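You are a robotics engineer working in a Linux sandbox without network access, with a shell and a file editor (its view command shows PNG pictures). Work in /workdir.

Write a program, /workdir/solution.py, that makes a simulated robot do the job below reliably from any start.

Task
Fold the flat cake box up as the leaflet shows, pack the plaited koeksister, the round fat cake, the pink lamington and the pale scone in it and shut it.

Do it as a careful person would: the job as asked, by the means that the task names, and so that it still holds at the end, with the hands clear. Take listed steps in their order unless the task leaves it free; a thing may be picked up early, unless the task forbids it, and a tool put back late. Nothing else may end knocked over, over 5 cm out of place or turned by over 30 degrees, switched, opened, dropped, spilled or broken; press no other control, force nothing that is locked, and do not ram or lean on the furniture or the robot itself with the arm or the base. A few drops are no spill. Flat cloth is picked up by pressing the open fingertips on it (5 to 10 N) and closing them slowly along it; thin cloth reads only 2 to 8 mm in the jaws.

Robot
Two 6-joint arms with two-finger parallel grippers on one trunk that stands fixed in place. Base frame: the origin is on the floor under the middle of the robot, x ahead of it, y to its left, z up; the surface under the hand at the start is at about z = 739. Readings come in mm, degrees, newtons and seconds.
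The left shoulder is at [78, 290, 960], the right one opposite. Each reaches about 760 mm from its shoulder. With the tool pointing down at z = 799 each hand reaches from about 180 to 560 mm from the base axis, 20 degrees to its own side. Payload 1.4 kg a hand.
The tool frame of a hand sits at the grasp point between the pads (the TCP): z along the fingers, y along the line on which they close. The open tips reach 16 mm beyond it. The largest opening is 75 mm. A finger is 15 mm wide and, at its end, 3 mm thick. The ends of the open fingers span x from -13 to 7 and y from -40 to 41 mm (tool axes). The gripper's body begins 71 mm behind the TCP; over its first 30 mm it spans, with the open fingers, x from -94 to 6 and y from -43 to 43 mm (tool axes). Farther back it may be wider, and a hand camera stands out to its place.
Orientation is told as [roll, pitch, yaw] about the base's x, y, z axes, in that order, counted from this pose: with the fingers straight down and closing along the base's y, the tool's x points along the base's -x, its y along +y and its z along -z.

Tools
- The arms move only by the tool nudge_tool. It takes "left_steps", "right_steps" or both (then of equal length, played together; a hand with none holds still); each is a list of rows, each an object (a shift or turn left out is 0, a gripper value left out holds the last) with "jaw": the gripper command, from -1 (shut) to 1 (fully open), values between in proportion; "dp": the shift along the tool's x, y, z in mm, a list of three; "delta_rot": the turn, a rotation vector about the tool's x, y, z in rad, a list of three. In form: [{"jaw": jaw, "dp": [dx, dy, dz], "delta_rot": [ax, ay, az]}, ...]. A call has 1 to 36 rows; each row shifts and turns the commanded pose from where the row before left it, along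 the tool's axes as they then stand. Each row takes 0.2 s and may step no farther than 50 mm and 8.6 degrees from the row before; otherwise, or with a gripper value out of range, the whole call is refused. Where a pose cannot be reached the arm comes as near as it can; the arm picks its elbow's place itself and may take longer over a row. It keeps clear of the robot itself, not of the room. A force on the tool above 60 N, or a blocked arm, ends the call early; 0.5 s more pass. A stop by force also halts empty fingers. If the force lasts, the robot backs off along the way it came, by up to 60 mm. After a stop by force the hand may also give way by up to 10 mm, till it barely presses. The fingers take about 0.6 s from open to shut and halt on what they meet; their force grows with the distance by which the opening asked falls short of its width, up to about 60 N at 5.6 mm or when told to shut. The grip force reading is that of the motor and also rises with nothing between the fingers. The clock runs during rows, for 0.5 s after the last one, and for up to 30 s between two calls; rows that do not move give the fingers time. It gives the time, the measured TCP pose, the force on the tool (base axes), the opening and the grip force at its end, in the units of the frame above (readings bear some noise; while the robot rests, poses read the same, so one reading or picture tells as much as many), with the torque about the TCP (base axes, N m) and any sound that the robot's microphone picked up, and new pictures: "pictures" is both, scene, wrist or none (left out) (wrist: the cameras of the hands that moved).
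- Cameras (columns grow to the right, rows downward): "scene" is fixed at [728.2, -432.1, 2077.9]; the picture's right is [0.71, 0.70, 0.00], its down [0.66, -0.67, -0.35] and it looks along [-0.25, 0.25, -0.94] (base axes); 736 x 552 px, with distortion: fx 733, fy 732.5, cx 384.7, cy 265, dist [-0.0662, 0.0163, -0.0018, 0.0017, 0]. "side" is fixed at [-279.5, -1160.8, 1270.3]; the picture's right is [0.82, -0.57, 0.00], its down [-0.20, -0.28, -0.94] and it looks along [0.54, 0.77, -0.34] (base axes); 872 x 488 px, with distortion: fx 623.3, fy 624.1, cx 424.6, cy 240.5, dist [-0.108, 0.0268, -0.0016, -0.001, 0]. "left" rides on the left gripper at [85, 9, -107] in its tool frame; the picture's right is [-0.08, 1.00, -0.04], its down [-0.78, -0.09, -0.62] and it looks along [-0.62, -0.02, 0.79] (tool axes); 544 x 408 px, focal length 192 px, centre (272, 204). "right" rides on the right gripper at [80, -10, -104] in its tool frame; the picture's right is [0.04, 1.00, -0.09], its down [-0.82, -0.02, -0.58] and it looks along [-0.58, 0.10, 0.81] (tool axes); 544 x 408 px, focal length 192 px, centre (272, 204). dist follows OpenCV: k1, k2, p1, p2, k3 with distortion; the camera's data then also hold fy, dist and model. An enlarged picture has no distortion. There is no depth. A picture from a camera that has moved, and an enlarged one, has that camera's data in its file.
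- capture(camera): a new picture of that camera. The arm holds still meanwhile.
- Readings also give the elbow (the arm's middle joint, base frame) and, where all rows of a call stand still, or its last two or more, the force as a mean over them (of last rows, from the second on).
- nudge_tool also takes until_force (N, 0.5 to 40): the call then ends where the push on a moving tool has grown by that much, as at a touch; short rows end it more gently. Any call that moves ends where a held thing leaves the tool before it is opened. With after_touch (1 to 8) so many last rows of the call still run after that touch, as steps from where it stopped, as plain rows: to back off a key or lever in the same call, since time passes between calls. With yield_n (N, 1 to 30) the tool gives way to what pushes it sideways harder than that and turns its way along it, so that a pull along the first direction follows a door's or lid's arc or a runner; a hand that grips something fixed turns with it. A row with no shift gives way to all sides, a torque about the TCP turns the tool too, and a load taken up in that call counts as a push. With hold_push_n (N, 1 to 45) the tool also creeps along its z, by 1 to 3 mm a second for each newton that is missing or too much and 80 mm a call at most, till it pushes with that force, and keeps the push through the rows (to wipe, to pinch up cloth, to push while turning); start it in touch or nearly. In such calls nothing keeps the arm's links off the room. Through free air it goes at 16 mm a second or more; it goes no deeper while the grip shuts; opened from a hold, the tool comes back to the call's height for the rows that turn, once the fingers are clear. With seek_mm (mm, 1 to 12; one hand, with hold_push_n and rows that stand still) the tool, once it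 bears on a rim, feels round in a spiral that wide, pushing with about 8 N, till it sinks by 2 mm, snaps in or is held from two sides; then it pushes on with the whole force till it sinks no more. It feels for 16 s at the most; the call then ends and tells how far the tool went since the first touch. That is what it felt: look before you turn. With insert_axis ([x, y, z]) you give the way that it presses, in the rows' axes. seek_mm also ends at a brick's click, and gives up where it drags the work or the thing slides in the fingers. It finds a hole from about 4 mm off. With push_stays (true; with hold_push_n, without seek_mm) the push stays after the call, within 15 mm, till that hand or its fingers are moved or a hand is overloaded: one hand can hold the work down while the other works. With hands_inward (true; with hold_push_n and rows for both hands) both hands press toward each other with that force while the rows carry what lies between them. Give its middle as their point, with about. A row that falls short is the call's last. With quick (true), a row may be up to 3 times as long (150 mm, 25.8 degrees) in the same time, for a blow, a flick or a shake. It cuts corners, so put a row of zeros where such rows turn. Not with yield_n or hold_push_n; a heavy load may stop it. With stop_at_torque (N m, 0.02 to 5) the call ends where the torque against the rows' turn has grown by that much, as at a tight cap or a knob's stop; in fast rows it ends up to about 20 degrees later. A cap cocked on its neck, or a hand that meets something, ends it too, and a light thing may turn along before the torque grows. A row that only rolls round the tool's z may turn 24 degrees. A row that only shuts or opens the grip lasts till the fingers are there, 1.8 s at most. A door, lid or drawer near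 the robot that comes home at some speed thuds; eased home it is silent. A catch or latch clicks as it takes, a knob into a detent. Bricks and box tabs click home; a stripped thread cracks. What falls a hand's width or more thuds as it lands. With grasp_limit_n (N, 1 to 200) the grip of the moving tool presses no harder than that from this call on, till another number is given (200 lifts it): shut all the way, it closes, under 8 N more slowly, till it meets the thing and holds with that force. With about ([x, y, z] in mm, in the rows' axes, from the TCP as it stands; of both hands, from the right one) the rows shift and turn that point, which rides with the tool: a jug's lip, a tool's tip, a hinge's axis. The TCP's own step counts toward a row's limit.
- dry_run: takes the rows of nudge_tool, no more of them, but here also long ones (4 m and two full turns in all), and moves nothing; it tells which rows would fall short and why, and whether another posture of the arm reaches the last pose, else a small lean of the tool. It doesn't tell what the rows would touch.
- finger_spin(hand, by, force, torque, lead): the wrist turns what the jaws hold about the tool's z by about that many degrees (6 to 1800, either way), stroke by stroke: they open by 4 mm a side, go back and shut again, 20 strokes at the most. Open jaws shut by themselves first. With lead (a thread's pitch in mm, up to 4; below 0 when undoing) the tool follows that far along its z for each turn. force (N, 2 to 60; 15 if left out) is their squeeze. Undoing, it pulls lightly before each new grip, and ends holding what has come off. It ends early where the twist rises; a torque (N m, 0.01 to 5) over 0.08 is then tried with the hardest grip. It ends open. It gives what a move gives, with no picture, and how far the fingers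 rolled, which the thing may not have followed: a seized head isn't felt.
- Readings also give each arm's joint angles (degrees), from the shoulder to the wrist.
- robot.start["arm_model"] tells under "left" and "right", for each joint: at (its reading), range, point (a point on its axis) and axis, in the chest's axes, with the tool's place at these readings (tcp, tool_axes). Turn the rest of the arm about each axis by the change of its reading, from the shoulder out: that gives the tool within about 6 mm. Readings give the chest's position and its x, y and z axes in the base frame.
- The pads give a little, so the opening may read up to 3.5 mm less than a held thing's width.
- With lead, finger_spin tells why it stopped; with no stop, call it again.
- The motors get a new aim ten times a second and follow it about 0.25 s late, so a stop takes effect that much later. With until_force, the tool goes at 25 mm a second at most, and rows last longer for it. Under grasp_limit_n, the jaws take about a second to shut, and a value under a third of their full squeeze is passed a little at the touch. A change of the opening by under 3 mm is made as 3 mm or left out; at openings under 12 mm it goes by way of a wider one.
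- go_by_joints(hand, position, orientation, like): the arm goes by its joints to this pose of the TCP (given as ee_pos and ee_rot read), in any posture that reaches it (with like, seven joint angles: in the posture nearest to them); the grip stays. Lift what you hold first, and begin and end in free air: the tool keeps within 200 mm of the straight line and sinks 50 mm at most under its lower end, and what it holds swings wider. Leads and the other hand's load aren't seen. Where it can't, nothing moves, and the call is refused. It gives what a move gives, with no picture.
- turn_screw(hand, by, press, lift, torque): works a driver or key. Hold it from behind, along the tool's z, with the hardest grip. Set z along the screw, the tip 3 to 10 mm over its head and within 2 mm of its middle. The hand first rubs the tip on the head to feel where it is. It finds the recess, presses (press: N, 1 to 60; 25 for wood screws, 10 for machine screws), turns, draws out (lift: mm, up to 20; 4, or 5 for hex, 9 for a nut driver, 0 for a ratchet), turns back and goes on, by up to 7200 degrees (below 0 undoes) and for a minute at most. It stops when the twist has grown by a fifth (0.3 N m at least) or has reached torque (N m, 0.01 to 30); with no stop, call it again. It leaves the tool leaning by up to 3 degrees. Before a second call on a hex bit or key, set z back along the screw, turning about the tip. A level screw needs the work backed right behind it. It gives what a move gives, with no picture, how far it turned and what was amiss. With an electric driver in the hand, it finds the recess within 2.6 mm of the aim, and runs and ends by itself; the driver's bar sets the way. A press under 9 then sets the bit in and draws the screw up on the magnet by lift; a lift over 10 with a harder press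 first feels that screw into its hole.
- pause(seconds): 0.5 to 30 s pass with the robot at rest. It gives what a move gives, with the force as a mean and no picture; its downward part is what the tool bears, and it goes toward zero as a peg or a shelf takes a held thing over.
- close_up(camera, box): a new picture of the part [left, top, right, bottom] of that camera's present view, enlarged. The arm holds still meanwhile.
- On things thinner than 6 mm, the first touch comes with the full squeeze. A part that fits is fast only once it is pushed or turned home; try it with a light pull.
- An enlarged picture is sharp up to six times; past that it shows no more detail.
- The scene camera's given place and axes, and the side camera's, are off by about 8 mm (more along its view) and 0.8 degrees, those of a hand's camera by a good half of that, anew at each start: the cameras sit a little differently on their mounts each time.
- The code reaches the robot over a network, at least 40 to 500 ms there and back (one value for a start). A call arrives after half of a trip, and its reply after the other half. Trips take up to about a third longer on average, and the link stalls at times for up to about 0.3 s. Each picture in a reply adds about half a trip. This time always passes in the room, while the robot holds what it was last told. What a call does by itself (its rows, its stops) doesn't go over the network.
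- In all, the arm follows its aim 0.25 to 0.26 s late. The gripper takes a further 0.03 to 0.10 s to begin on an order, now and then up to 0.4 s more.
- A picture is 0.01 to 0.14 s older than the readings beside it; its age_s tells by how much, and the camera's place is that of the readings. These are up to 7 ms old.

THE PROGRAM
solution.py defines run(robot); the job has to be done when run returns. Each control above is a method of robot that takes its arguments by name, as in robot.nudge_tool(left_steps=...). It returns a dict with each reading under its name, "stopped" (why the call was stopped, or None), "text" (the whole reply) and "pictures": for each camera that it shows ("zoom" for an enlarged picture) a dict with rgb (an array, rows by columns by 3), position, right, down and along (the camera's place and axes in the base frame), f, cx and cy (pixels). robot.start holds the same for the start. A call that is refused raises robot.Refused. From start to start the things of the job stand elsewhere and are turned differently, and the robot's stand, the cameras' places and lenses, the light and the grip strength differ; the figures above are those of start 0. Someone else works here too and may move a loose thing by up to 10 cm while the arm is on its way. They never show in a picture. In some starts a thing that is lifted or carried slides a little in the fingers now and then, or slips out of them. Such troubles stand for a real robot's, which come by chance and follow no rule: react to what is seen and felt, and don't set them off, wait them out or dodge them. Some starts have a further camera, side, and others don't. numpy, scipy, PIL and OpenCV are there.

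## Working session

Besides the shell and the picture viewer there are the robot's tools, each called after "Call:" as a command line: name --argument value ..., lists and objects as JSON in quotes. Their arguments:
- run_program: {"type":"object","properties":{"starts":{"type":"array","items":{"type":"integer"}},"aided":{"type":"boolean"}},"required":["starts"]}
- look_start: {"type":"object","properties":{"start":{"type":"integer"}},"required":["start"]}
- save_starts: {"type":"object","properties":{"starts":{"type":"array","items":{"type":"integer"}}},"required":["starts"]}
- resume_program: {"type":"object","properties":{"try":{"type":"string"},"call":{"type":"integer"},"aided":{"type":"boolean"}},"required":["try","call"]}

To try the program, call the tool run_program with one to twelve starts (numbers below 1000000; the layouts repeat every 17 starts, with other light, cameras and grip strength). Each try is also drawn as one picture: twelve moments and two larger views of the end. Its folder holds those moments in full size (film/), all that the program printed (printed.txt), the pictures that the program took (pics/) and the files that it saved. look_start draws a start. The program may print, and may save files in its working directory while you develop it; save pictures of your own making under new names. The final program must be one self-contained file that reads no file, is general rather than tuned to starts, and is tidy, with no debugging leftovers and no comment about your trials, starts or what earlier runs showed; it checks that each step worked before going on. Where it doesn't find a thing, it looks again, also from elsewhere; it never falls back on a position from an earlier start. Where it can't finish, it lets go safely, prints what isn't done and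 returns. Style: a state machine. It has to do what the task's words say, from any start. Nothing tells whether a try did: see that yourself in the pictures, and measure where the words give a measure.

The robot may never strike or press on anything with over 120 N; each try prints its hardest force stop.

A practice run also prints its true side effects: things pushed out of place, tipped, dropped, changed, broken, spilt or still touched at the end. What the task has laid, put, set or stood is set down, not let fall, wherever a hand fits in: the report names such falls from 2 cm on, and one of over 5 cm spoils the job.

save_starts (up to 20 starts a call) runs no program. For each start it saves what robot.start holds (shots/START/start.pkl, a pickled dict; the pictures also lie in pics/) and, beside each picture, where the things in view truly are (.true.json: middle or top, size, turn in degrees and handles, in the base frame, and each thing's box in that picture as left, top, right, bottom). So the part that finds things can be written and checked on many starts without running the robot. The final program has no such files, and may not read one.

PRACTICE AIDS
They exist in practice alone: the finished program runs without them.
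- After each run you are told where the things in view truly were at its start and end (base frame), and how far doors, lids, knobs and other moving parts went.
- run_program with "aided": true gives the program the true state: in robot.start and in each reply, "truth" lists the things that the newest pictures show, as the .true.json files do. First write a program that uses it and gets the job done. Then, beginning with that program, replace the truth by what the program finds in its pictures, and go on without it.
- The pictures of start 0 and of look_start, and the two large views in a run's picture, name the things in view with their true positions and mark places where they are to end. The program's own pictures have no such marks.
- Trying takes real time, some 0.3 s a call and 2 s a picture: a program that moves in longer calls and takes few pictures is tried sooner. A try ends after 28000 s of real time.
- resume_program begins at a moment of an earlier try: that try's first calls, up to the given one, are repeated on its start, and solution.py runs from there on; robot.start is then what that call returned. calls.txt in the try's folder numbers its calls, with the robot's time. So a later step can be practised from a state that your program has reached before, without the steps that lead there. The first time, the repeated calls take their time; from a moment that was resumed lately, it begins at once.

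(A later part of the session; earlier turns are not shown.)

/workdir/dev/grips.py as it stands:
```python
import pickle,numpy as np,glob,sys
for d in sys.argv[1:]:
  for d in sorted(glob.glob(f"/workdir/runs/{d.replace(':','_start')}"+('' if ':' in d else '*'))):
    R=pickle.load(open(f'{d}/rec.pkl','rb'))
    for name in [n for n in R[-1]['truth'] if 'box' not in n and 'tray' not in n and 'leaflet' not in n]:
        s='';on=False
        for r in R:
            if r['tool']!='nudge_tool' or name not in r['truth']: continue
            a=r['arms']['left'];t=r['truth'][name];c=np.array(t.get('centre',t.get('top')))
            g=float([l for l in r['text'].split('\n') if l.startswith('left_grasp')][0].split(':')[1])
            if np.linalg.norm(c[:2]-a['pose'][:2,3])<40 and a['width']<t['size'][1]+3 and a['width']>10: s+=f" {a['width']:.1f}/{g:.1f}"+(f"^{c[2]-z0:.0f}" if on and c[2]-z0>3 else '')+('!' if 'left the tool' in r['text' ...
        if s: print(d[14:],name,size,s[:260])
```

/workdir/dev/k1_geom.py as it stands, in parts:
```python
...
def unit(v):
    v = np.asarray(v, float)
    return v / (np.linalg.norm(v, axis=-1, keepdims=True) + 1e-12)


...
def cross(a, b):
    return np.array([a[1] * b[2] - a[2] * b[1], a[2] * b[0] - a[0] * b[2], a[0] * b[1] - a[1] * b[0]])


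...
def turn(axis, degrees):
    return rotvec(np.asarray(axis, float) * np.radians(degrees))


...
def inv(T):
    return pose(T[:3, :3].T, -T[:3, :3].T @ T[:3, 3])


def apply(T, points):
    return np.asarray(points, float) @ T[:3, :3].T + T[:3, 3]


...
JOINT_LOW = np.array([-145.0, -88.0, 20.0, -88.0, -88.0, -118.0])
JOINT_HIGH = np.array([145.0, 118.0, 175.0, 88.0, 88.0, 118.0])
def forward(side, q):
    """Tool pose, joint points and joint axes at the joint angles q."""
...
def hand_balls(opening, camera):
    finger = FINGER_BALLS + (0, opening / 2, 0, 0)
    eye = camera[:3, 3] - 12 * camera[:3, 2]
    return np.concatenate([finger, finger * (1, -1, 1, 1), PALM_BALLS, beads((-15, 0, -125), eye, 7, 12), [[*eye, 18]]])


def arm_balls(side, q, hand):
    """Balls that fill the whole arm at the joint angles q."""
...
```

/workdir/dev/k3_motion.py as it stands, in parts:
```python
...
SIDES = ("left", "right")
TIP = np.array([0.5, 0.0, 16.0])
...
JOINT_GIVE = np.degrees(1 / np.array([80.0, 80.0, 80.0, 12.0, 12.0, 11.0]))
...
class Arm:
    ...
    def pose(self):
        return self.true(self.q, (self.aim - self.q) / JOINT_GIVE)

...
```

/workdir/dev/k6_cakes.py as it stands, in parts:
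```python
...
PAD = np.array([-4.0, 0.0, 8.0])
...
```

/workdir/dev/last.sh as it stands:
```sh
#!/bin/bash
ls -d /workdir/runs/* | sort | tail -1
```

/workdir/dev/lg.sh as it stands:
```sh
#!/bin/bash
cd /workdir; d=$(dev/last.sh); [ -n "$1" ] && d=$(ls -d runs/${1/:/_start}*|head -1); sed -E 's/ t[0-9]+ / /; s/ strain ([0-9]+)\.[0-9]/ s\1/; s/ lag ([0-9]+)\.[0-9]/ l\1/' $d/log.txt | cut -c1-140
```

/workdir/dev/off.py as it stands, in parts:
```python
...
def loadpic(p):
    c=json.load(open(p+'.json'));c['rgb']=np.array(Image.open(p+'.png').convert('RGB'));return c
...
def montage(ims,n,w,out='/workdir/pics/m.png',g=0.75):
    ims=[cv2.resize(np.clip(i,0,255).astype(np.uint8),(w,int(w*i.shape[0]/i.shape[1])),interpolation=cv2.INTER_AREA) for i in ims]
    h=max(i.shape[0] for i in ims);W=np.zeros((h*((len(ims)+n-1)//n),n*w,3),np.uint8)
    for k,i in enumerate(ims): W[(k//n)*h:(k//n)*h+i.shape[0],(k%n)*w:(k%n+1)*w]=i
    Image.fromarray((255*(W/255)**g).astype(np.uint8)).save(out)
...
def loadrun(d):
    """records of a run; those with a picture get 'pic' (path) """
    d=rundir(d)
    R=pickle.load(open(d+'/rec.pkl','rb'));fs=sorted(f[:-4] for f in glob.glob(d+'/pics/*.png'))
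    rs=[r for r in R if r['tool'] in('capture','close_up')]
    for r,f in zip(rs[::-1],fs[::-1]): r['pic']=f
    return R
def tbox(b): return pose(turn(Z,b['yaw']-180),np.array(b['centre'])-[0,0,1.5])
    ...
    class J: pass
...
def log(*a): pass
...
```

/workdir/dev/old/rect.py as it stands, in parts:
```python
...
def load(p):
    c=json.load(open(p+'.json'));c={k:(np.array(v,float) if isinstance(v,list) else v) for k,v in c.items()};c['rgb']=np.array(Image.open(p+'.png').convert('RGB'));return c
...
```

```bash
cd /workdir && cat > /tmp/a.py <<'E'
exec(open('/workdir/dev/off.py').read())
for run,ns in (('075:104',(59,60,61,62,70,71,85,86)),('075:107',range(58,64)),('075:118',range(58,72))):
  R={r['n']:r for r in loadrun(run)}
  print(run)
  for n in ns:
    r=R[n];a=r['arms']['right'];q=a['q'];T,P,A=forward('right',q)
    if a['force'][2]<8: continue
    tip=apply(T,TIP);J=np.cross(A,tip-P)/1000
    tau=(a['aim']+a['lead']-q)/JOINT_GIVE
    print(n,'q',q.round(0),'d',(a['aim']+a['lead']-q).round(1),'JF',(J@-a['force']*JOINT_GIVE).round(1),'F',a['force'],'cmd-tip',(apply(forward('right',a['aim'])[0],TIP)-tip).round(0))
print(JOINT_LOW,JOINT_HIGH)
E
python3 /tmp/a.py; sed -n 1,200p dev/k1_geom.py | grep -n "^def \|^[A-Z_]* =" 
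```

```text
075:104
59 q [-23.  26. 129.  21.  -2.  43.] d [-0.5  4.7  2.6  0.3  6.1 -1.2] JF [-0.5  4.6  2.9  0.8  6.4 -1.2] F [ 2.7  2.  22.8] cmd-tip [-43.  -5. -26.]
60 q [-23.  27. 128.  22.  -2.  44.] d [-0.3  4.7  2.3 -0.5  5.9 -0.6] JF [ 0.4  3.9  1.7 -3.6  2.   0.3] F [-2.4 -1.2 22. ] cmd-tip [-40.  -5. -27.]
61 q [-10.  55.  78.  69.  13.  62.] d [ -0.1   6.5   2.  -13.1   2.5   3.8] JF [ -0.3   5.5   1.5 -15.6   1.    2.6] F [-1.2  1.6 25.1] cmd-tip [ 16. -10. -65.]
62 q [-10.  55.  78.  69.  13.  62.] d [ -0.1   6.5   2.  -13.1   2.5   3.8] JF [  0.1   5.5   1.7 -14.3  -0.8   2.6] F [-0.7 -0.5 24.4] cmd-tip [ 16. -10. -65.]
70 q [-13.  28. 124.  19.   7.  54.] d [-0.4  5.5  2.9  2.5  3.2 -0.7] JF [ 0.   5.   2.2 -2.2  1.4  0.3] F [-3.1  0.5 24.8] cmd-tip [-58.  -0. -33.]
71 q [-3. 63. 61. 77. 20. 68.] d [ -0.2   6.4   2.9 -12.9  -0.5   3.6] JF [  0.9   5.5   0.8 -19.9  -5.    4. ] F [-6.5 -2.6 24.6] cmd-tip [ 13.   0. -70.]
85 q [   4.   35.  117.   22.    8. -108.] d [-0.1  6.1  3.4  4.9 -6.5  0.5] JF [ 0.2  5.6  2.6  0.9 -7.8 -0.4] F [-2.9 -0.5 23.6] cmd-tip [-76.  12. -49.]
86 q [   8.   66.   60.   78.   13. -103.] d [ -0.2   6.4   2.  -10.7  -7.2  -2.1] JF [  1.1   3.6  -0.  -15.9  -6.9  -3.5] F [-7.8 -3.3 17.3] cmd-tip [ -1.  21. -72.]
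075:107
60 q [-3. 48. 89. 48.  0. 92.] d [-0.   6.2  2.5 -6.   5.5  1.1] JF [-0.   5.5  1.5 -9.7  4.2  1.9] F [-5.8 -0.3 23.3] cmd-tip [-16. -16. -51.]
61 q [-3. 48. 91. 46.  0. 92.] d [ 0.   5.7  2.6 -4.8  5.7  1.1] JF [-0.1  5.9  2.7 -3.2  4.8  0.6] F [-0.9  0.4 22.1] cmd-tip [-23. -16. -52.]
62 q [-2. 46. 93. 44.  0. 92.] d [ 0.1  5.5  3.1 -3.   5.6  1.2] JF [ 0.2  6.   3.5  1.5  3.8 -0.3] F [ 2.3 -0.6 20.4] cmd-tip [-34. -16. -51.]
63 q [ -0.  29. 142. -21.   4.  93.] d [ 0.   5.1  4.4 18.8  3.  -3.1] JF [ 0.5  4.6  3.3 12.4  0.7 -2.3] F [ 1.7 -1.7 17. ] cmd-tip [-144.  -10.  -62.]
075:118
64 q [ 37.  32. 118.  26.   1. -49.] d [ 0.5  5.5  2.9 -1.  -5.   1.1] JF [ 0.6  5.1  2.8 -1.  -6.4  0.8] F [ 1.9 -1.8 23.3] cmd-tip [-41.  -9. -34.]
65 q [ 37.  33. 117.  27.   2. -49.] d [-0.1  5.5  2.6 -1.3 -5.8  0.2] JF [-0.2  5.1  2.9 -0.8 -3.7  0.3] F [ 0.1  1.1 23.1] cmd-tip [-41.  -9. -36.]
66 q [ 24.  64.  64.  81. -18. -69.] d [ -0.3   5.7   1.1 -17.1   1.5  -3.5] JF [ -0.3   4.   -0.4 -22.5   2.   -4.2] F [-7.3 -2.2 21.8] cmd-tip [ 41.   9. -72.]
67 q [ 24.  64.  64.  81. -18. -69.] d [ -0.3   5.7   1.1 -17.    1.5  -3.6] JF [ -0.    5.2   1.5 -14.5   1.5  -2.8] F [ 0.2  0.2 22.1] cmd-tip [ 41.   9. -72.]
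[-145.  -88.   20.  -88.  -88. -118.] [145. 118. 175.  88.  88. 118.]
17:TOOL_DOWN = np.diag([-1.0, 1.0, -1.0])
20:def unit(v):
25:def sind(a):
29:def cosd(a):
33:def wrap(a):
37:def bearing(v):
41:def heading(a):
45:def cross(a, b):
49:def rotvec(v):
53:def turn(axis, degrees):
57:def log_rot(R):
61:def pose(R=np.eye(3), p=(0, 0, 0)):
67:def inv(T):
71:def apply(T, points):
75:def about(point, axis, degrees):
80:def shifted(T, by):
84:def small_pose(v):
89:def blend(A, B, s):
94:def gap(A, B):
102:ARM_FOOT = {"left": np.array([60.0, 300.0, 960.0]), "right": np.array([60.0, -300.0, 960.0])}
104:JOINT_LOW = np.array([-145.0, -88.0, 20.0, -88.0, -88.0, -118.0])
105:JOINT_HIGH = np.array([145.0, 118.0, 175.0, 88.0, 88.0, 118.0])
108:def forward(side, q):
128:def inverse(side, T):
147:def weight_torques(side, q):
156:def beads(a, b, radius, step):
162:def finger_balls():
172:FINGER_BALLS = finger_balls()
173:PALM_BALLS = np.concatenate([beads((-84, y, -80), (-4, y, -80), 11, 16) for y in (-33, -11, 11, 33)]
177:def hand_balls(opening, camera):
183:def arm_balls(side, q, hand):
193:def ball_gap(a, b):
```

```bash
cd /workdir && dev/lg.sh 075:118 | awk '/== put_tray_back/{f=1} f' | grep -v "^see q0.[4-9]" | cut -c1-120 | awk '/FORCED/{g=1} g' | head -50; echo; dev/lg.sh 075:109 | awk '/FORCED/{g=1} g' | cut -c1-120| head -36
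```

```text
TROUBLE FORCED
#633 l[5 -6 134] F[0 0 -3] w75 |397,-55 y1 B70 L57 Fl65
#634 l[5 -7 135] F[3 -3 -1] w75
#635 r[0 -153 125] F[0 1 -3] w75
#636 r[0 -152 125] F[-1 0 1] w75
#637 r[-118 -151 201] F[-1 -1 -2] w75
#638 l[-119 120 197] F[0 -1 0] w75 |366,11 y-3 B49 L43
place [ 408.2 -142.   747.4] 0.0
TROUBLE the right hand can't get at the front
#645 l[-119 120 197] F[-1 0 0] w75
#646 r[-73 -223 201] F[0 0 0] w75
place [ 425.8 -141.9  747.4] 3.0
TROUBLE the right hand can't get at the front
#650 l[-119 120 197] F[1 -1 0] w75
#651 r[-73 -223 201] F[0 0 1] w75
stance front 14.0 [ 0.  81.5  0. ] [-9.4  0.  -3.4]
#655 l[5 101 66] F[0 0 1] w18
#656 l[3 80 57] F[0 1 2] w18 s1 l2
#657 l[5 70 59] F[0 1 -1] w18 |365,10 y-3 s1 l0
#658 l[4 70 50] F[1 0 5] w19 g4
stance back 4.0 [  0.  -81.5   0. ] [ 9.4 -0.  -3.4]
#659 (l w19 g3) r[9 -156 73] F[0 0 2] w75
#660 (l w19 g3) r[8 -137 72] F[1 -4 6] w75
#661 (l w19 g3) r[8 -125 73] F[-1 -1 2] w75 B53 L45 s1 l0
#662 (l w19 g3) r[10 -113 74] F[-2 0 4] w75 B59 L47 s1 l2
#663 (l w19 g4) r[9 -103 74] F[-1 -2 3] w75 B63 L49 s2 l1
#664 (l w19 g3) r[8 -98 75] F[1 -1 -2] w75 B66 s3 l1
#665 (l w19 g3) r[8 -95 76] F[1 -2 -3] w75 B71 L47 s4 l1
#666 (l w19 g3) r[8 -85 75] F[4 -4 -6] w75 B79 s5 l2
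#667 (l w19 g3) r[8 -77 73] F[-2 -3 -4] w75 B86 s8 l2
#668 (l w19 g3) r[7 -73 74] F[0 -2 -2] w75 B89 s8 l1
#669 (l w19 g3) r[5 -70 72] F[-2 -1 -5] w75 |366,11 y-2 B90 L49 s7 l1
#670 (l w19 g2) r[5 -68 70] F[-5 -5 2] w75 L54 s7 l0
#671 (l w19 g3) r[5 -65 68] F[-1 -3 -1] w75 L60 s7 l0
#672 (l w19 g3) r[5 -64 65] F[-2 -3 -2] w75 L66 s6 l0
#673 (l w19 g3) r[5 -64 65] F[-4 -3 2] w75 s6 l0
```

```bash
cd /workdir && cat runs/075_start118/printed.txt | head -12; dev/lg.sh 075:118 | grep -n "FORCED"; dev/lg.sh 075:118 | grep -A22 -B4 "FORCED" | cut -c1-120; dev/lg.sh 075:109 | grep -B14 "FORCED" | cut -c1-120
```

```text
Trouble in shutting the lid: FORCED
Trouble in shutting the lid: the box isn't to be seen
Trouble in shutting the lid: the box isn't to be seen
Trouble in shutting the lid: the box isn't to be seen
Trouble in shutting the lid: the box isn't to be seen
Not done: shutting the lid; seating the lid
557:TROUBLE FORCED
#663 l[-3 64 94] F[1 4 2] w32 |416,-129 y-4 B85 L74 nBE91 s8 l2
#664 l[-2 64 82] F[0 3 2] w32 |415,-130 y-3 L78 Fl94 nBE89 s9 l3
#665 l[-2 65 77] F[5 -1 0] w32 L80 s9 l1
#666 l[-2 66 71] F[-2 1 2] w32 |414,-130 y-3 B86 L82 Fl92 s8 l0
TROUBLE FORCED
#667 l[-5 -2 130] F[-2 0 -3] w75 |407,-43 y-2 B67 L56 Fl65
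#668 l[-5 -2 130] F[-2 0 0] w75
#669 r[-9 -149 124] F[-5 0 -1] w75
#670 r[-9 -148 125] F[0 0 1] w75
#671 r[-124 -158 195] F[2 0 1] w75
#672 l[-59 -40 195] F[-3 0 -2] w75 |292,117 y-61 B60 L46 fBE89
#676 l[-101 31 196] F[2 1 1] w75
#680 r[264 -167 269] F[-2 -3 -5] w75
#681 l[-200 23 193] F[1 -4 -2] w75
#685 l[-101 30 196] F[-3 -2 -1] w75
TROUBLE the box isn't to be seen
#689 l[-102 31 196] F[1 -1 0] w75
#690 r[265 -167 269] F[-1 0 0] w75
#694 r[260 -236 270] F[1 2 4] w75
#695 l[-200 24 193] F[3 2 2] w75
#699 r[267 -165 194] F[2 0 2] w75
#700 l[-102 30 197] F[1 1 0] w75 |293,117 y-61
#704 r[265 -167 269] F[-1 -2 -2] w75 B59
#705 l[-202 21 269] F[-2 1 0] w75
TROUBLE the box isn't to be seen
#709 l[-202 21 269] F[-1 1 0] w75
#710 r[265 -167 269] F[-1 0 -1] w75
#618 (l w18 g3) r[7 -63 66] F[1 -2 0] w75 L65 s10 l0
#619 l[5 114 64] F[2 -2 -3] w18
#620 l[-156 261 198] F[1 0 -1] w75
stance front 14.0 [ 0.  81.5  0. ] [-9.4  0.  -3.4]
#623 l[8 80 141] F[-6 3 0] w32 |409,-125 y0
#624 l[7 68 123] F[1 0 1] w32 s1 l2
#625 l[6 58 113] F[-3 4 1] w32 Fl66 s2 l1
#626 l[7 55 110] F[-4 5 1] w32 |409,-126 y0 Fl75 s3 l2
#627 l[7 50 107] F[-4 5 1] w32 L66 Fl84 s5 l2
#628 l[8 45 103] F[-2 5 1] w32 |409,-126 y-1 B88 L69 Fl93 s7 l2
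#629 l[8 44 99] F[0 3 2] w32 B87 L72 Fl95 s7 l2
#630 l[7 43 90] F[1 2 2] w32 B86 L76 Fl96 s7 l0
#631 l[7 46 82] F[-6 4 3] w32 g1 |409,-127 y-1 L79 Fl95 nBE89 fBE90 s7 l0
#632 l[7 47 75] F[-4 4 2] w32 g1 |409,-127 y0 L82 Fl94 s6 l1
TROUBLE FORCED
```

```bash
cd /workdir && dev/lg.sh 075:102 | awk '/== raise_back /{f=1} f' | grep -v "^see q0.[4-9]" | cut -c1-150 | head -75; grep -c . runs/075_start102/log.txt;  grep -n "^==" runs/075_start102/log.txt | tail -3
```

```text
544
544:== end 668 cpu 235.4
```

```bash
cd /workdir && dev/lg.sh 075:102 | awk '/^plan/{f=1} f' | cut -c1-150 | tail -62; tail -30 runs/075_start102/solution.py | head -20
```

```text
#585 l[110 337 13] F[-1 0 1] w35 g6
#586 l[97 341 83] F[4 -1 -2] w35 g6
#587 l[26 51 81] F[-4 4 0] w35 g5
#588 l[33 41 12] F[-6 6 2] w35 g6
#589 l[27 49 83] F[12 -11 -1] w48
#590 r[-125 -146 206] F[-1 1 -1] w75
#591 l[-169 308 200] F[2 1 -2] w75
#595 r[-141 -44 205] F[3 0 2] w75
#596 l[-128 378 273] F[1 -3 1] w75
tray 9.2  k [393  89] 7.1  l [462 -90] 6.5  r [ 462 -159] 6.2  r [ 394 -156] 3.9
plan koeksister 20 9 59.0
#598 l[-36 233 59] F[3 -3 1] w50 shift [-4.  4.  0.] 8.286903
#600 l[-38 234 15] F[-1 1 2] w50
#601 l[-38 236 14] F[-4 3 2] w41
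#602 l[-39 235 14] F[0 1 0] w29 g3
#603 l[-48 241 84] F[3 -2 -2] w29 g3
#604 l[-40 51 81] F[-8 11 0] w29 g3
#605 l[-33 41 12] F[-5 5 2] w29 g3
#606 l[-40 49 81] F[3 -2 -1] w42
#607 r[-123 -147 206] F[4 1 2] w75
#608 l[-168 308 200] F[1 -2 1] w75
#612 r[-141 -43 206] F[1 -1 -2] w75
#613 l[-127 378 272] F[-1 0 -1] w75
tray 9.3  l [ 465 -100] 6.5  r [ 462 -159] 6.3  r [387 -84] 4.2  k [ 411 -136] 3.3  k [ 379 -157] 3.4  k [ 150 -241] 0.0
TROUBLE the koeksister isn't to be seen
#617 l[-127 378 272] F[-1 0 0] w75
#618 r[-141 -43 206] F[0 1 0] w75
#619 r[-126 -145 205] F[2 0 0] w75
#620 l[-170 307 198] F[3 -2 1] w75
#624 r[-145 -43 203] F[1 0 1] w75
#625 l[-128 380 273] F[-4 1 -3] w75
tray 9.2  l [ 465 -100] 6.4  r [ 462 -159] 6.3  r [387 -85] 4.2  k [ 412 -142] 3.2  k [ 393 -138] 2.9  k [ 150 -241] 0.0
TROUBLE the koeksister isn't to be seen
#629 l[-128 380 273] F[0 -1 1] w75
#630 r[-145 -43 203] F[0 0 0] w75
#631 r[-125 -146 204] F[-1 1 -1] w75
#632 l[-170 306 198] F[3 -2 2] w75
#636 r[-142 -43 204] F[-3 1 -2] w75
#637 l[-128 379 273] F[0 -2 0] w75
tray 9.3  l [ 465 -100] 6.5  r [ 462 -159] 6.2  r [387 -85] 4.3  k [ 411 -138] 3.3  k [ 379 -159] 3.2  k [ 150 -241] 0.0
TROUBLE the koeksister isn't to be seen
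#641 l[-128 378 273] F[0 0 -1] w75
#642 r[-142 -43 203] F[-1 0 -1] w75
#643 r[-126 -145 206] F[-1 0 0] w75
#644 l[-170 307 198] F[5 -2 2] w75
#648 r[-144 -43 205] F[0 -1 -2] w75
#649 l[-128 378 272] F[-1 0 -2] w75
tray 9.3  l [ 465 -100] 6.5  r [ 462 -159] 6.2  r [388 -84] 4.2  k [ 412 -142] 3.3  k [ 409 -139] 3.4  k [ 150 -241] 0.0
TROUBLE the koeksister isn't to be seen
#653 l[-128 378 273] F[0 -1 0] w75
#654 r[-144 -43 205] F[-1 0 0] w75
#655 r[-127 -146 203] F[-1 0 -1] w75
#656 l[-169 306 199] F[2 -1 1] w75
#660 r[-143 -43 204] F[6 -1 2] w75
#661 l[-127 378 273] F[-4 3 -5] w75
tray 9.3  l [ 465 -100] 6.4  r [ 462 -159] 6.3  r [387 -85] 4.2  k [ 411 -138] 3.3  k [ 376 -156] 3.1  k [ 150 -241] 0.0
TROUBLE the koeksister isn't to be seen
#665 l[-127 378 273] F[0 0 0] w75
#666 r[-143 -44 204] F[0 0 -1] w75
#667 r[-126 -146 206] F[-4 2 -2] w75
#668 l[-170 308 197] F[3 -1 2] w75
== end 668 cpu 235.4
def snap(cam='side',at=(0,0,30),size=420):
    v=_CAMS[cam];p=apply(true_box() if _TRUTH else job.box.pose,at);c=v.project(p);h=size/2*v.focal[0]/np.linalg.norm(p-v.pose[:3,3]);S=np.array(v.rgb.shape[1::-1]);d=h*S/S[0]
    c=np.clip(c,d,S-d);return job.rig.look(cam,np.r_[c-d,c+d])
def run(robot):
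    import traceback
    global _STATE,_CASE
    if _STATES: now=robot.pause(seconds=0.5)['t'];_CASE,_STATE=_STATES[min(_STATES,key=lambda t:abs(t-now))]
    try:
        if _STATE: restore(robot);_N[0]+=1;log('CASE',_CASE)
        else: _CAMS.update({k:View(v) for k,v in robot.start['pictures'].items()})
        _TRUTH.update({t['name']:t for t in (robot.start.get('truth') or [])})
        main(robot)
    except Exception: log(traceback.format_exc());print(traceback.format_exc()[-300:])
    finally:
        try: mark('end')
        finally: flush()
def main(robot):
    global job
    if _STATE: job.look_over=getattr(job,job.next)
    else: job=Job(robot);job.variant=int(abs(robot.start['left_ee_pos'][0])*10)%4
```

```bash
cd /workdir && dev/lg.sh 075:102 | awk '/^tray/{f=1} f' | cut -c1-190 | grep -v " r\[-1[24]\| l\[-1[26][0-9] 3" | head -42; python3 - <<'E'
exec(open('/workdir/dev/off.py').read())
R=loadrun('075:102')
for r in R:
    if 'out of reach' in r['text']: print(r['n'],[l for l in r['text'].split('\n') if 'reach' in l],r['arms']['left']['q'],r['arms']['left']['aim'],r['arms']['right']['q'])
P=[r for r in R if 'pic' in r and 613<r['n']<617];print([r['n'] for r in P])
montage([loadpic(r['pic'])['rgb'] for r in P],3,520)
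B=tbox(P[0]['truth']['flat cake box'])
for k,t in P[0]['truth'].items():
    if 'box' not in k and 'centre' in t: print(k,apply(inv(B),t['centre']),t.get('yaw'),t.get('tilt'),t.get('size'))
E
```

```text
tray 7.7 leaf 8.1
#5 r[5 -63 74] F[-3 1 1] w75 rim 300 306 tips [-312.8   -4.6  234.2   64. ]
#8 r[9 -182 77] F[0 0 0] w75 rim 275 281 tips [-312.2   -5.   234.5   65.1]
#11 r[10 -182 75] F[1 -1 -1] w75 rim 255 258
#13 r[-2 155 139] F[-1 -2 -1] w75 rim 193 198
#15 r[1 47 74] F[4 0 1] w75 rim 159 165
#17 r[5 -63 142] F[2 1 0] w75 rim 186 191
#19 r[-3 157 139] F[-1 -1 0] w75 rim 156 161
#21 r[5 -63 141] F[0 0 0] w75 rim 238 244
#23 r[121 -179 141] F[-3 2 0] w75 rim 192 198
#25 r[105 272 73] F[1 1 1] w75 rim 130 134
#27 r[109 161 140] F[2 1 0] w75 rim 177 183
#29 r[7 -64 141] F[1 2 0] w75 rim 180 184
fit right [0.8 0.7 0.6 1.1 0.5 0.4 2.  0.8 1.4 0.6 1.5 1. ] 2
#31 r[-134 20 203] F[4 0 1] w75
#32 l[-90 452 275] F[-1 -2 1] w75 rim 365 368
blank [ 356.1 -219.4  743.7] -2.0
#34 l[-2 157 77] F[-1 3 1] w75 rim 264 270 tips None
#37 l[-7 267 140] F[2 -2 0] w75 rim 278 283 tips None
#40 l[-4 158 140] F[-1 2 -1] w75 rim 221 226
#42 l[-8 266 139] F[2 -1 0] w75 rim 185 190
#44 l[107 162 139] F[-3 1 0] w75 rim 173 177
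#46 l[102 270 139] F[1 0 0] w75 rim 220 226
#48 l[-3 157 74] F[2 0 -1] w75 rim 226 226
#50 l[-7 267 140] F[0 -2 -2] w75 rim 261 266
#52 l[102 270 139] F[-2 1 1] w75 rim 277 281 tips [-430.3  -95.3  144.  -174.6]
#55 l[103 270 140] F[-4 2 -2] w75 rim 328 333
fit left [1.8 1.6 1.6 1.1 3.  1.9 1.4 1.1 0.8 1. ] 1
#57 l[-117 399 198] F[4 -4 2] w75 rim 365 368
blank [ 356.1 -219.4  743.7] -2.0
stance far side 14.0 [86.5 -0.   0. ] [-10.   0.   0.]
#59 r[106 17 28] F[-5 0 -1] w75
#60 r[104 20 8] F[-6 0 22] w74
#61 r[104 20 7] F[-5 0 21] w60 g17 |360,-237 y-2
#62 r[101 23 29] F[5 -2 17] w54 g5 |357,-237 y-2 fS44
#63 r[104 22 26] F[8 1 19] w47 g16 |350,-238 y-2 fS41
#64 (r w46 g16)
#65 r[125 19 43] F[-5 -1 -1] w75 fS14
#67 l[-71 473 271] F[-2 -1 -1] w75
stance far side 14.0 [86.5  0.   0. ] [-10.   0.   0.]
#71 r[105 17 38] F[-4 1 1] w75
#72 r[104 19 7] F[-4 -1 24] w74
538 ['left hand out of reach, approached as far as the arm can: row 4 (row 4: the arm would meet the other arm; short by 11.0 mm and 0.0 degrees)'] [-52.39  63.96  43.97  43.93  10.01  -7.89] [-52.46  67.05  49.52  35.01  10.23  -7.94] [ 12.58 -11.08 120.27  63.33 -28.53 -82.65]
557 ['left hand out of reach, approached as far as the arm can: row 3 (row 3: the arm would meet the other arm; short by 6.0 mm and 0.0 degrees)'] [-52.39  62.25  46.    43.68  10.12  -7.9 ] [-52.46  66.83  49.27  35.48  10.23  -7.94] [ 12.55 -11.1  120.08  63.06 -27.91 -82.84]
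[614, 615, 616]
plaited koeksister [-29.63  21.52  13.5 ] -45.0 0 [92.0, 32.0, 21.0]
round fat cake [-39.54 -30.31  18.5 ] 168.0 0 [57.0, 57.0, 30.0]
pink lamington [35.48 27.38 17.5 ] -89.0 0 [49.0, 42.0, 29.0]
pale scone [ 35.37 -36.62  16.5 ] 63.0 0 [49.0, 49.0, 26.0]
enamel cake tray [ 58.93 282.01   6.5 ] -49.0 0 [134.0, 297.0, 13.0]
```

View /workdir/pics/m.png

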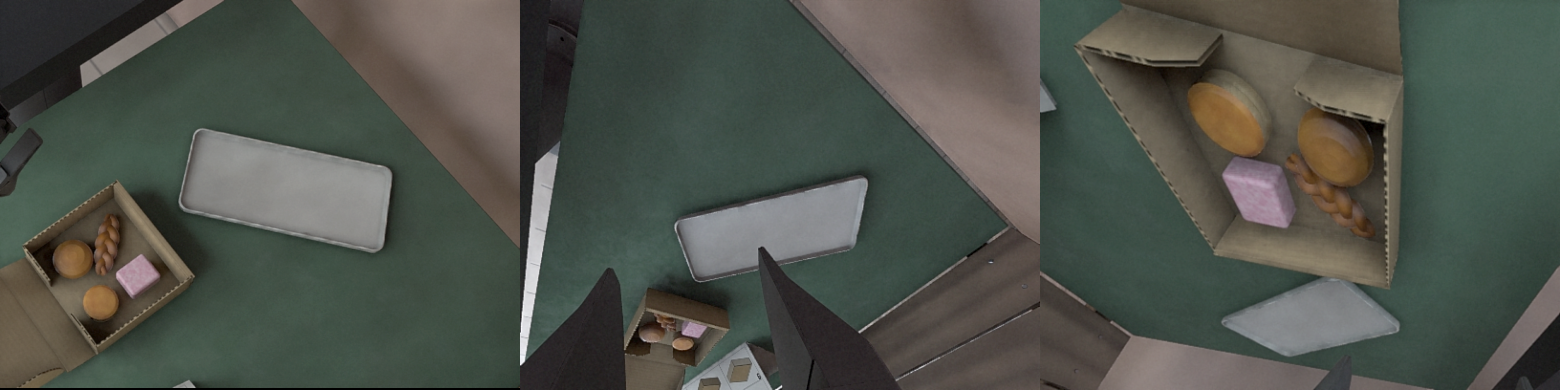

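```bash
cd /workdir && sed -n 150,195p dev/k1_geom.py; dev/lg.sh 075:102 | awk '/^#52[89]/{f=1} f' | cut -c1-190 | head -32;  python3 - <<'E'
exec(open('/workdir/dev/off.py').read())
for d in sorted(glob.glob('/workdir/runs/0[67]*/rec.pkl')):
  R=pickle.load(open(d,'rb'))
  for r in R:
    if 'meet the other arm' in r['text']:
        b={h:arm_balls(h,a['q'],hand_balls(a['width'],a['mount'])) for h,a in r['arms'].items()}
        D=np.linalg.norm(b['left'][:,None,:3]-b['right'][None,:,:3],axis=2)-b['left'][:,None,3]-b['right'][None,:,3]
        i,j=np.unravel_index(D.argmin(),D.shape);n=len(D)
        print(d[14:-8],r['n'],D.min().round(),i-n,j-n,b['left'][i],b['right'][j],'links',D[-23:,-23:].min().round())
E
```

```text
    middles = np.array([points[0], *((points[1:4] + points[2:5]) / 2), points[4], points[4] + 75 * axes[5]])
    weights = 9.81e-3 * np.array([0, 1.3, 0.85, 0.46, 0.35, 0.7])
    levers = np.cumsum((weights[:, None] * middles)[::-1], 0)[::-1] - np.cumsum(weights[::-1])[::-1, None] * points
    return levers[:, 0] * axes[:, 1] - levers[:, 1] * axes[:, 0]


def beads(a, b, radius, step):
    """A row of balls (x, y, z, radius) from a to b."""
    count = int(np.linalg.norm(np.subtract(b, a)) / step) + 2
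    return np.c_[np.linspace(a, b, count), np.full(count, radius)]


def finger_balls():
    """One finger, its pad in the plane y = 0."""
    rows = []
    for z in (14.7, 12, 9, 5.5, 2, -2, -6, -11, -17, -24, -32, -41, -50, -60):
        radius = np.interp(-z, (-16, 8, 48, 70), (1.2, 3.2, 10, 10))
        heel = np.interp(-z, (-16, 28, 42), (-5, -55, -94))
        rows.append(beads((6 - radius, radius, z), (heel + radius, radius, z), radius, max(3.5, 1.5 * radius)))
    return np.concatenate(rows)


FINGER_BALLS = finger_balls()
PALM_BALLS = np.concatenate([beads((-84, y, -80), (-4, y, -80), 11, 16) for y in (-33, -11, 11, 33)]
                            + [beads((-44, 0, -110), (-44, 0, -175), 31, 20), beads((-84, 0, -92), (-84, 0, -105), 13, 20)])


def hand_balls(opening, camera):
    finger = FINGER_BALLS + (0, opening / 2, 0, 0)
    eye = camera[:3, 3] - 12 * camera[:3, 2]
    return np.concatenate([finger, finger * (1, -1, 1, 1), PALM_BALLS, beads((-15, 0, -125), eye, 7, 12), [[*eye, 18]]])


def arm_balls(side, q, hand):
    """Balls that fill the whole arm at the joint angles q."""
    T, points, axes = forward(side, q)
    rise = FOREARM_RISE * (sind(q[1] + q[2] - 90) * heading(q[0]) + cosd(q[1] + q[2] - 90) * Z)
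    return np.concatenate([np.c_[apply(T, hand[:, :3]), hand[:, 3]],
                           beads(points[4] - 55 * axes[4], points[4] - 72 * axes[4], 33, 30),
                           beads(points[3] - 8 * axes[3], points[3] + 8 * axes[3], 36, 30),
                           beads(points[2] + rise, points[3], 31, 25), beads(points[1], points[2], 42, 40)])


def ball_gap(a, b):
    return (cdist(a[:, :3], b[:, :3]) - a[:, 3:] - b[:, 3]).min()

#528 r[-145 -41 205] F[2 -1 0] w75
#529 l[-129 378 273] F[-3 0 -2] w74
tray 9.1  r [ 463 -157] 7.1  k [391  90] 6.8  l [523 171] 5.2  r [438 137] 5.1
plan round cake 20 4 50.8
#531 l[9 275 68] F[-2 1 1] w74 shift [0. 8. 0.] 7.113157
#533 l[10 279 22] F[0 0 2] w74
#534 l[8 279 21] F[1 0 1] w62
#535 l[8 279 19] F[0 0 0] w48 g4
#536 l[-3 284 92] F[3 -1 0] w48 g4
#537 l[-45 -11 91] F[1 -1 1] w48 g4
#538 l[-40 -19 73] F[-5 6 -2] w48 g4 !left hand out of reach, approached as far as the arm can: row 4 (row 4: the arm
#539 (l w48 g4) l[-39 -19 73] F[-2 4 -1] w48 g4
TROUBLE the left arm fell short
#540 (l w48 g4) l[-39 -19 71] F[-1 1 0] w48 g4
#541 (l w48 g4) r[-145 -41 204] F[1 0 0] w75
#542 (l w48 g4) r[-124 -145 205] F[1 1 0] w75
#543 l[-170 308 200] F[2 -3 1] w75
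#547 r[-142 -43 205] F[-3 -3 0] w75
#548 l[-127 380 272] F[-2 0 0] w75
tray 9.2  k [391  90] 7.1  r [ 462 -157] 7.1  l [523 171] 5.2  r [ 384 -123] 4.4
plan round cake 9 4 45.8
#550 l[-48 16 66] F[-1 3 0] w75 shift [4. 2. 0.] 6.1464505
#552 l[-48 18 20] F[-1 1 1] w75
#553 l[-49 19 17] F[0 2 0] w62
#554 l[-48 18 16] F[3 -3 0] w50 g2
#555 l[-56 28 85] F[-2 3 -2] w50 g2
#556 l[-45 -11 91] F[-3 3 0] w50 g3
#557 l[-43 -16 79] F[-9 14 -1] w50 g2 !left hand out of reach, approached as far as the arm can: row 3 (row 3: the arm
#558 (l w50 g2) l[-43 -14 75] F[2 -3 -1] w50 g2
TROUBLE the left arm fell short
#559 (l w50 g3) l[-43 -14 71] F[-1 1 0] w50 g3
#560 (l w50 g3) r[-142 -43 205] F[0 0 -1] w75
060_start1 383 30.0 -77 -42 [394.4  -58.01 876.61  10.  ] [438.05 -75.94 897.05  11.  ] links 81.0
060_start1 384 32.0 -84 -42 [391.2  -90.05 877.5    8.81] [437.97 -75.93 895.56  11.  ] links 76.0
060_start12 323 24.0 -85 -43 [414.33 -78.8  870.91   8.81] [454.94 -66.04 882.57  11.  ] links 67.0
060_start12 324 42.0 -85 -43 [ 412.84 -109.2   870.42    8.81] [455.04 -66.04 882.57  11.  ] links 68.0
060_start12 366 25.0 -85 -43 [425.14 -93.27 866.99   8.81] [467.36 -82.88 876.36  11.  ] links 61.0
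075_start102 538 14.0 -21 -77 [ 364.17 -107.91 1057.59   36.  ] [ 327.49 -153.18 1043.27   10.  ] links 74.0
075_start102 557 16.0 -21 -77 [ 361.95 -105.   1063.13   36.  ] [ 328.97 -153.77 1043.93   10.  ] links 71.0
```

```bash
cd /workdir && dev/lg.sh 075:108 | awk '/^plan lam/{f=1} f' | cut -c1-150 | grep -v " r\[-1[24]\| l\[-1[26][0-9] 3" | head -24; python3 - <<'E'
exec(open('/workdir/dev/off.py').read())
R=loadrun('075:108')
last=None
for r in R[480:]:
    t=r['truth'].get('pink lamington');B=tbox(r['truth']['flat cake box'])
    s=f"{apply(inv(B),t['centre']).round()} {t.get('yaw')} {t.get('tilt')} {t['size']}"
    if s!=last: print(r['n'],s,r['arms']['left']['pose'][:3,2],r['arms']['left']['pose'][:3,1],r['text'].split('\n')[0][:150]);last=s
P=[r for r in R if 'pic' in r][-3:];print([(r['n'],r['kw']) for r in P])
montage([loadpic(r['pic'])['rgb'] for r in P],3,520)
E
python3 dev/grips.py 075 | tail -40
```

```text
plan lamington 8 8 47.0
#521 l[221 308 62] F[-5 2 0] w67 shift [-6. -8.  0.] 8.3076725
#523 l[215 306 14] F[10 -4 -1] w67
#524 l[214 306 10] F[-4 1 2] w55
#525 l[216 305 9] F[2 0 0] w40 g4
#526 l[199 308 79] F[10 -2 -1] w40 g4
#527 l[27 18 72] F[-9 8 -2] w12 STOP:stopped in row 21 (left hand): the held thing left the tool;
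#528 l[27 18 73] F[0 -2 1] w0 g13
#529 r[-211 -125 181] F[0 -1 0] w75
#530 r[-212 -129 181] F[5 3 3] w75
#531 l[23 14 75] F[-2 3 0] w0 g12
TROUBLE the lamington isn't in the fingers
#532 l[24 14 75] F[1 0 0] w0 g12
#533 r[-212 -129 181] F[-1 1 -1] w75
#534 r[-194 -200 182] F[3 -3 3] w75
#535 l[-189 257 255] F[1 -1 0] w74
#539 r[-211 -128 181] F[1 0 1] w75
#540 l[-148 332 254] F[2 -1 2] w74
tray 9.2  r [698 223] 7.8  k [761 241] 7.1  r [ 464 -188] 6.3  l [ 476 -101] 6.0
plan lamington 7 8 30.1
#542 l[43 30 51] F[-2 3 1] w64 shift [ 16. -16.   0.] 3.7606862
TROUBLE the lamington isn't where it was
#544 l[23 37 114] F[-5 6 -3] w74
#545 l[23 37 114] F[5 -6 1] w74
481 [212. 332.  16.] -139.0 0 [48.0, 42.0, 25.0] [ 0.29 -0.17 -0.94] [0.52 0.85 0.  ] t: 1217.3
482 [212. 328.  16.] -139.0 0 [48.0, 42.0, 25.0] [ 0.29 -0.19 -0.94] [ 0.53  0.85 -0.  ] t: 1220.4
486 [217. 324.  16.] -139.0 0 [48.0, 42.0, 25.0] [ 0.29 -0.19 -0.94] [ 0.53  0.85 -0.  ] t: 1229.2
490 [216. 324.  16.] -139.0 0 [48.0, 42.0, 25.0] [ 0.3  -0.19 -0.94] [ 0.52  0.85 -0.01] t: 1240.9
525 [215. 324.  16.] -138.0 1 [48.0, 42.0, 25.0] [ 0.51  0.29 -0.81] [-0.7   0.69 -0.19] t: 1326.9
526 [199. 327.  86.] -138.0 1 [48.0, 42.0, 25.0] [ 0.49  0.29 -0.82] [-0.7   0.69 -0.18] t: 1329.5
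527 [43. 49. 28.] -84.0 90 [48.0, 42.0, 25.0] [ 0.   -0.54 -0.84] [ 1.    0.03 -0.02] t: 1335.5
555 [43. 48. 28.] -85.0 90 [48.0, 42.0, 25.0] [ 0.53 -0.19 -0.83] [0.34 0.94 0.  ] t: 1383.1
557 [43. 48. 28.] -84.0 90 [48.0, 42.0, 25.0] [ 0.52 -0.19 -0.83] [0.34 0.94 0.  ] t: 1386.0
[(577, {'camera': 'left', 'box': [46, 133, 224, 266]}), (580, {'camera': 'scene', 'box': [112, 67, 547, 394]}), (582, {'camera': 'left'})]
075_start102 plaited koeksister [92.0, 32.0, 21.0]  28.6/3.3 28.6/2.8^71 28.6/3.1^69 28.6/3.1
075_start102 round fat cake [57.0, 57.0, 30.0]  48.4/3.8 48.4/4.1^72 48.4/4.3^71 48.4/4.1^51 48.4/3.9^51 49.7/2.3 49.7/2.2^68 49.7/2.6^73 49.7/2.4^58 49.7/2.7^53
075_start102 pink lamington [49.0, 42.0, 29.0]  35.3/6.1 35.3/5.8^69 35.3/5.4^67 35.3/6.4
075_start102 pale scone [49.0, 49.0, 26.0]  45.7/2.1 45.7/2.2^69 45.7/2.9^69 45.5/2.7
075_start103 plaited koeksister [91.0, 32.0, 20.0]  29.2/1.8 28.6/1.8^65 28.6/2.1^63 28.6/1.7
075_start103 pale scone [51.0, 51.0, 28.0]  45.6/2.7 45.6/2.3^69 45.6/3.1^65 45.6/2.3Traceback (most recent call last):
  File "/workdir/dev/grips.py", line 4, in <module>
    R=pickle.load(open(f'{d}/rec.pkl','rb'))
                  ~~~~^^^^^^^^^^^^^^^^^^^^^
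FileNotFoundError: [Errno 2] No such file or directory: '/workdir/runs/075_start106/rec.pkl'
```

View /workdir/pics/m.png

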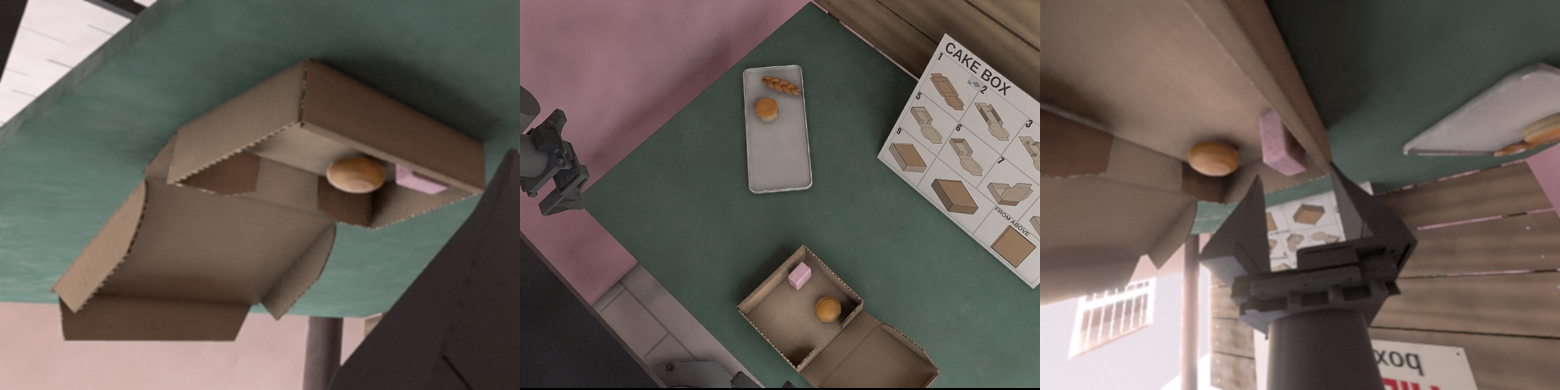

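```bash
cd /workdir && cat > dev/grips.py <<'E'
"""where the cake's middle lay in the tool frame (minus PAD) at each soft grip: grips.py RUN..."""
exec(open('/workdir/dev/off.py').read())
def world(d,R):
    """W from the logged first blank pose"""
    l=[l for l in open(d+'/log.txt') if l.startswith('blank')][-1];v=list(map(float,re.findall(r'-?\d+\.?\d*',l)))
    n=max(r['n'] for r in R[:90] if r['tool']=='close_up' and r['kw']['camera']=='scene' and not any(abs(t.get('now',0))>1 for t in r['truth'].values()) and r['n']<min(x['n'] for x in R if x['kw'].get('grasp_limit_n',200)<100))
    return pose(turn(Z,v[3]),v[:3])@inv(tbox([r for r in R if r['n']==n][0]['truth']['flat cake box']))
CK=['plaited koeksister','round fat cake','pink lamington','pale scone']
if __name__=='__main__':
 for run in sys.argv[1:]:
  for d in sorted(glob.glob(f'/workdir/runs/{run}_start*')):
    if not os.path.exists(d+'/rec.pkl'): continue
    R=pickle.load(open(d+'/rec.pkl','rb'));W=world(d,R);out=[]
    for i,r in enumerate(R):
        if r['kw'].get('grasp_limit_n')==3:
            h=min(SIDES,key=lambda h:r['arms'][h]['width']);a=r['arms'][h]
            k,p=min(((k,apply(inv(a['pose'])@W,r['truth'][k]['centre'])-PAD) for k in CK),key=lambda x:np.linalg.norm(x[1]))
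            dz=(W@np.r_[r['truth'][k]['centre'],1])[:3]-apply(a['pose'],PAD);f=unit(a['pose'][:3,0]*(1,1,0))
            w=[x['arms'][h]['width'] for x in R[i:i+4]]
            out.append(f"{k.split()[1][0]} {dz@f:+.0f},{dz[2]:+.0f} w{w[0]:.0f} g{a['grip']:.0f}"+(f' LOST{[round(x) for x in w]}' if min(w)<15 else ''))
    print(d[14:],' | '.join(out))
E
python3 dev/grips.py 074 075
```

```text
Traceback (most recent call last):
  File "/workdir/dev/grips.py", line 20, in <module>
    out.append(f"{k.split()[1][0]} {dz@f:+.0f},{dz[2]:+.0f} w{w[0]:.0f} g{a['grip']:.0f}"+(f' LOST{[round(x) for x in w]}' if min(w)<15 else ''))
                                                                          ~^^^^^^^^
KeyError: 'grip'
```

```bash
cd /workdir && sed -i "s/ g{a\['grip'\]:.0f}/ g{float(re.search(h+'_grasp_force: (.*)',r['text'])[1]):.0f}/" dev/grips.py && python3 dev/grips.py 074 075
```

```text
074_start10 f +2,-1 w46 g3 | s +2,-0 w46 g4 | l -9,-3 w42 g5 | k -3,-4 w30 g2
074_start1020 s +1,+0 w43 g4 | f -3,+1 w50 g4 | l -4,-4 w46 g4 | k -0,-4 w30 g3
074_start14 f +0,-5 w46 g3 | s -4,-5 w43 g4 | l -4,-4 w40 g2 | k -7,-4 w29 g3
074_start15 s -4,-3 w42 g3 | f +2,+1 w48 g3 | l -3,-4 w43 g4 | k -7,-2 w26 g3 LOST[26, 0, 0, 0] | k -1,-4 w25 g7
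074_start16 s -2,-6 w44 g3 | f -1,+2 w46 g2 | l -7,-4 w42 g2 | k -6,-3 w25 g5
074_start3 s -2,-2 w40 g5 | f +0,-8 w47 g2 | l -1,+4 w33 g5 | k -3,-4 w28 g4
074_start4321 s -3,+0 w45 g2 | f -1,-4 w51 g2 LOST[51, 38, 26, 14] | f -1,-1 w51 g2 | l -1,+0 w38 g3 | k -0,-3 w30 g3
074_start55555 
074_start6 f -5,-7 w42 g7 | l -6,-10 w48 g6 | s -4,+1 w47 g5 | k +1,-3 w32 g3
074_start7 f -0,+0 w46 g3 | l -3,+1 w40 g3 | k -1,-0 w25 g7 | s +1,+2 w44 g3 LOST[44, 26, 14, 0] | s +5,-2 w43 g2
075_start102 s +4,-5 w46 g2 | f +6,-3 w48 g4 | f +6,-1 w50 g2 | l +4,+2 w35 g6 | k -1,-3 w29 g3
075_start103 s -2,-1 w46 g3 | k -4,-1 w29 g2 | l +0,-6 w46 g3 | f -4,+4 w46 g2
075_start104 
075_start107 l -2,-2 w43 g2 | k -13,-6 w31 g5 | s -1,+0 w43 g4 | f -3,+5 w51 g2
075_start108 f -3,-1 w44 g3 | l +4,-5 w40 g4 LOST[40, 40, 12, 0]
075_start109 s +3,-4 w46 g3 | f +3,-1 w47 g2 | l -1,-3 w45 g3 | k -0,-3 w26 g5
075_start114 l -8,-7 w42 g3 | k -5,-4 w26 g5 | f -3,-0 w49 g3 | s -5,-3 w44 g4
075_start118 s +1,-4 w43 g4 | f -0,+0 w46 g3 | l -4,-1 w39 g4 | k -2,-3 w24 g6
075_start55555 s -0,-1 w41 g3 | f +1,+1 w46 g2 | l -2,-0 w35 g6 | k -3,-2 w26 g2
```

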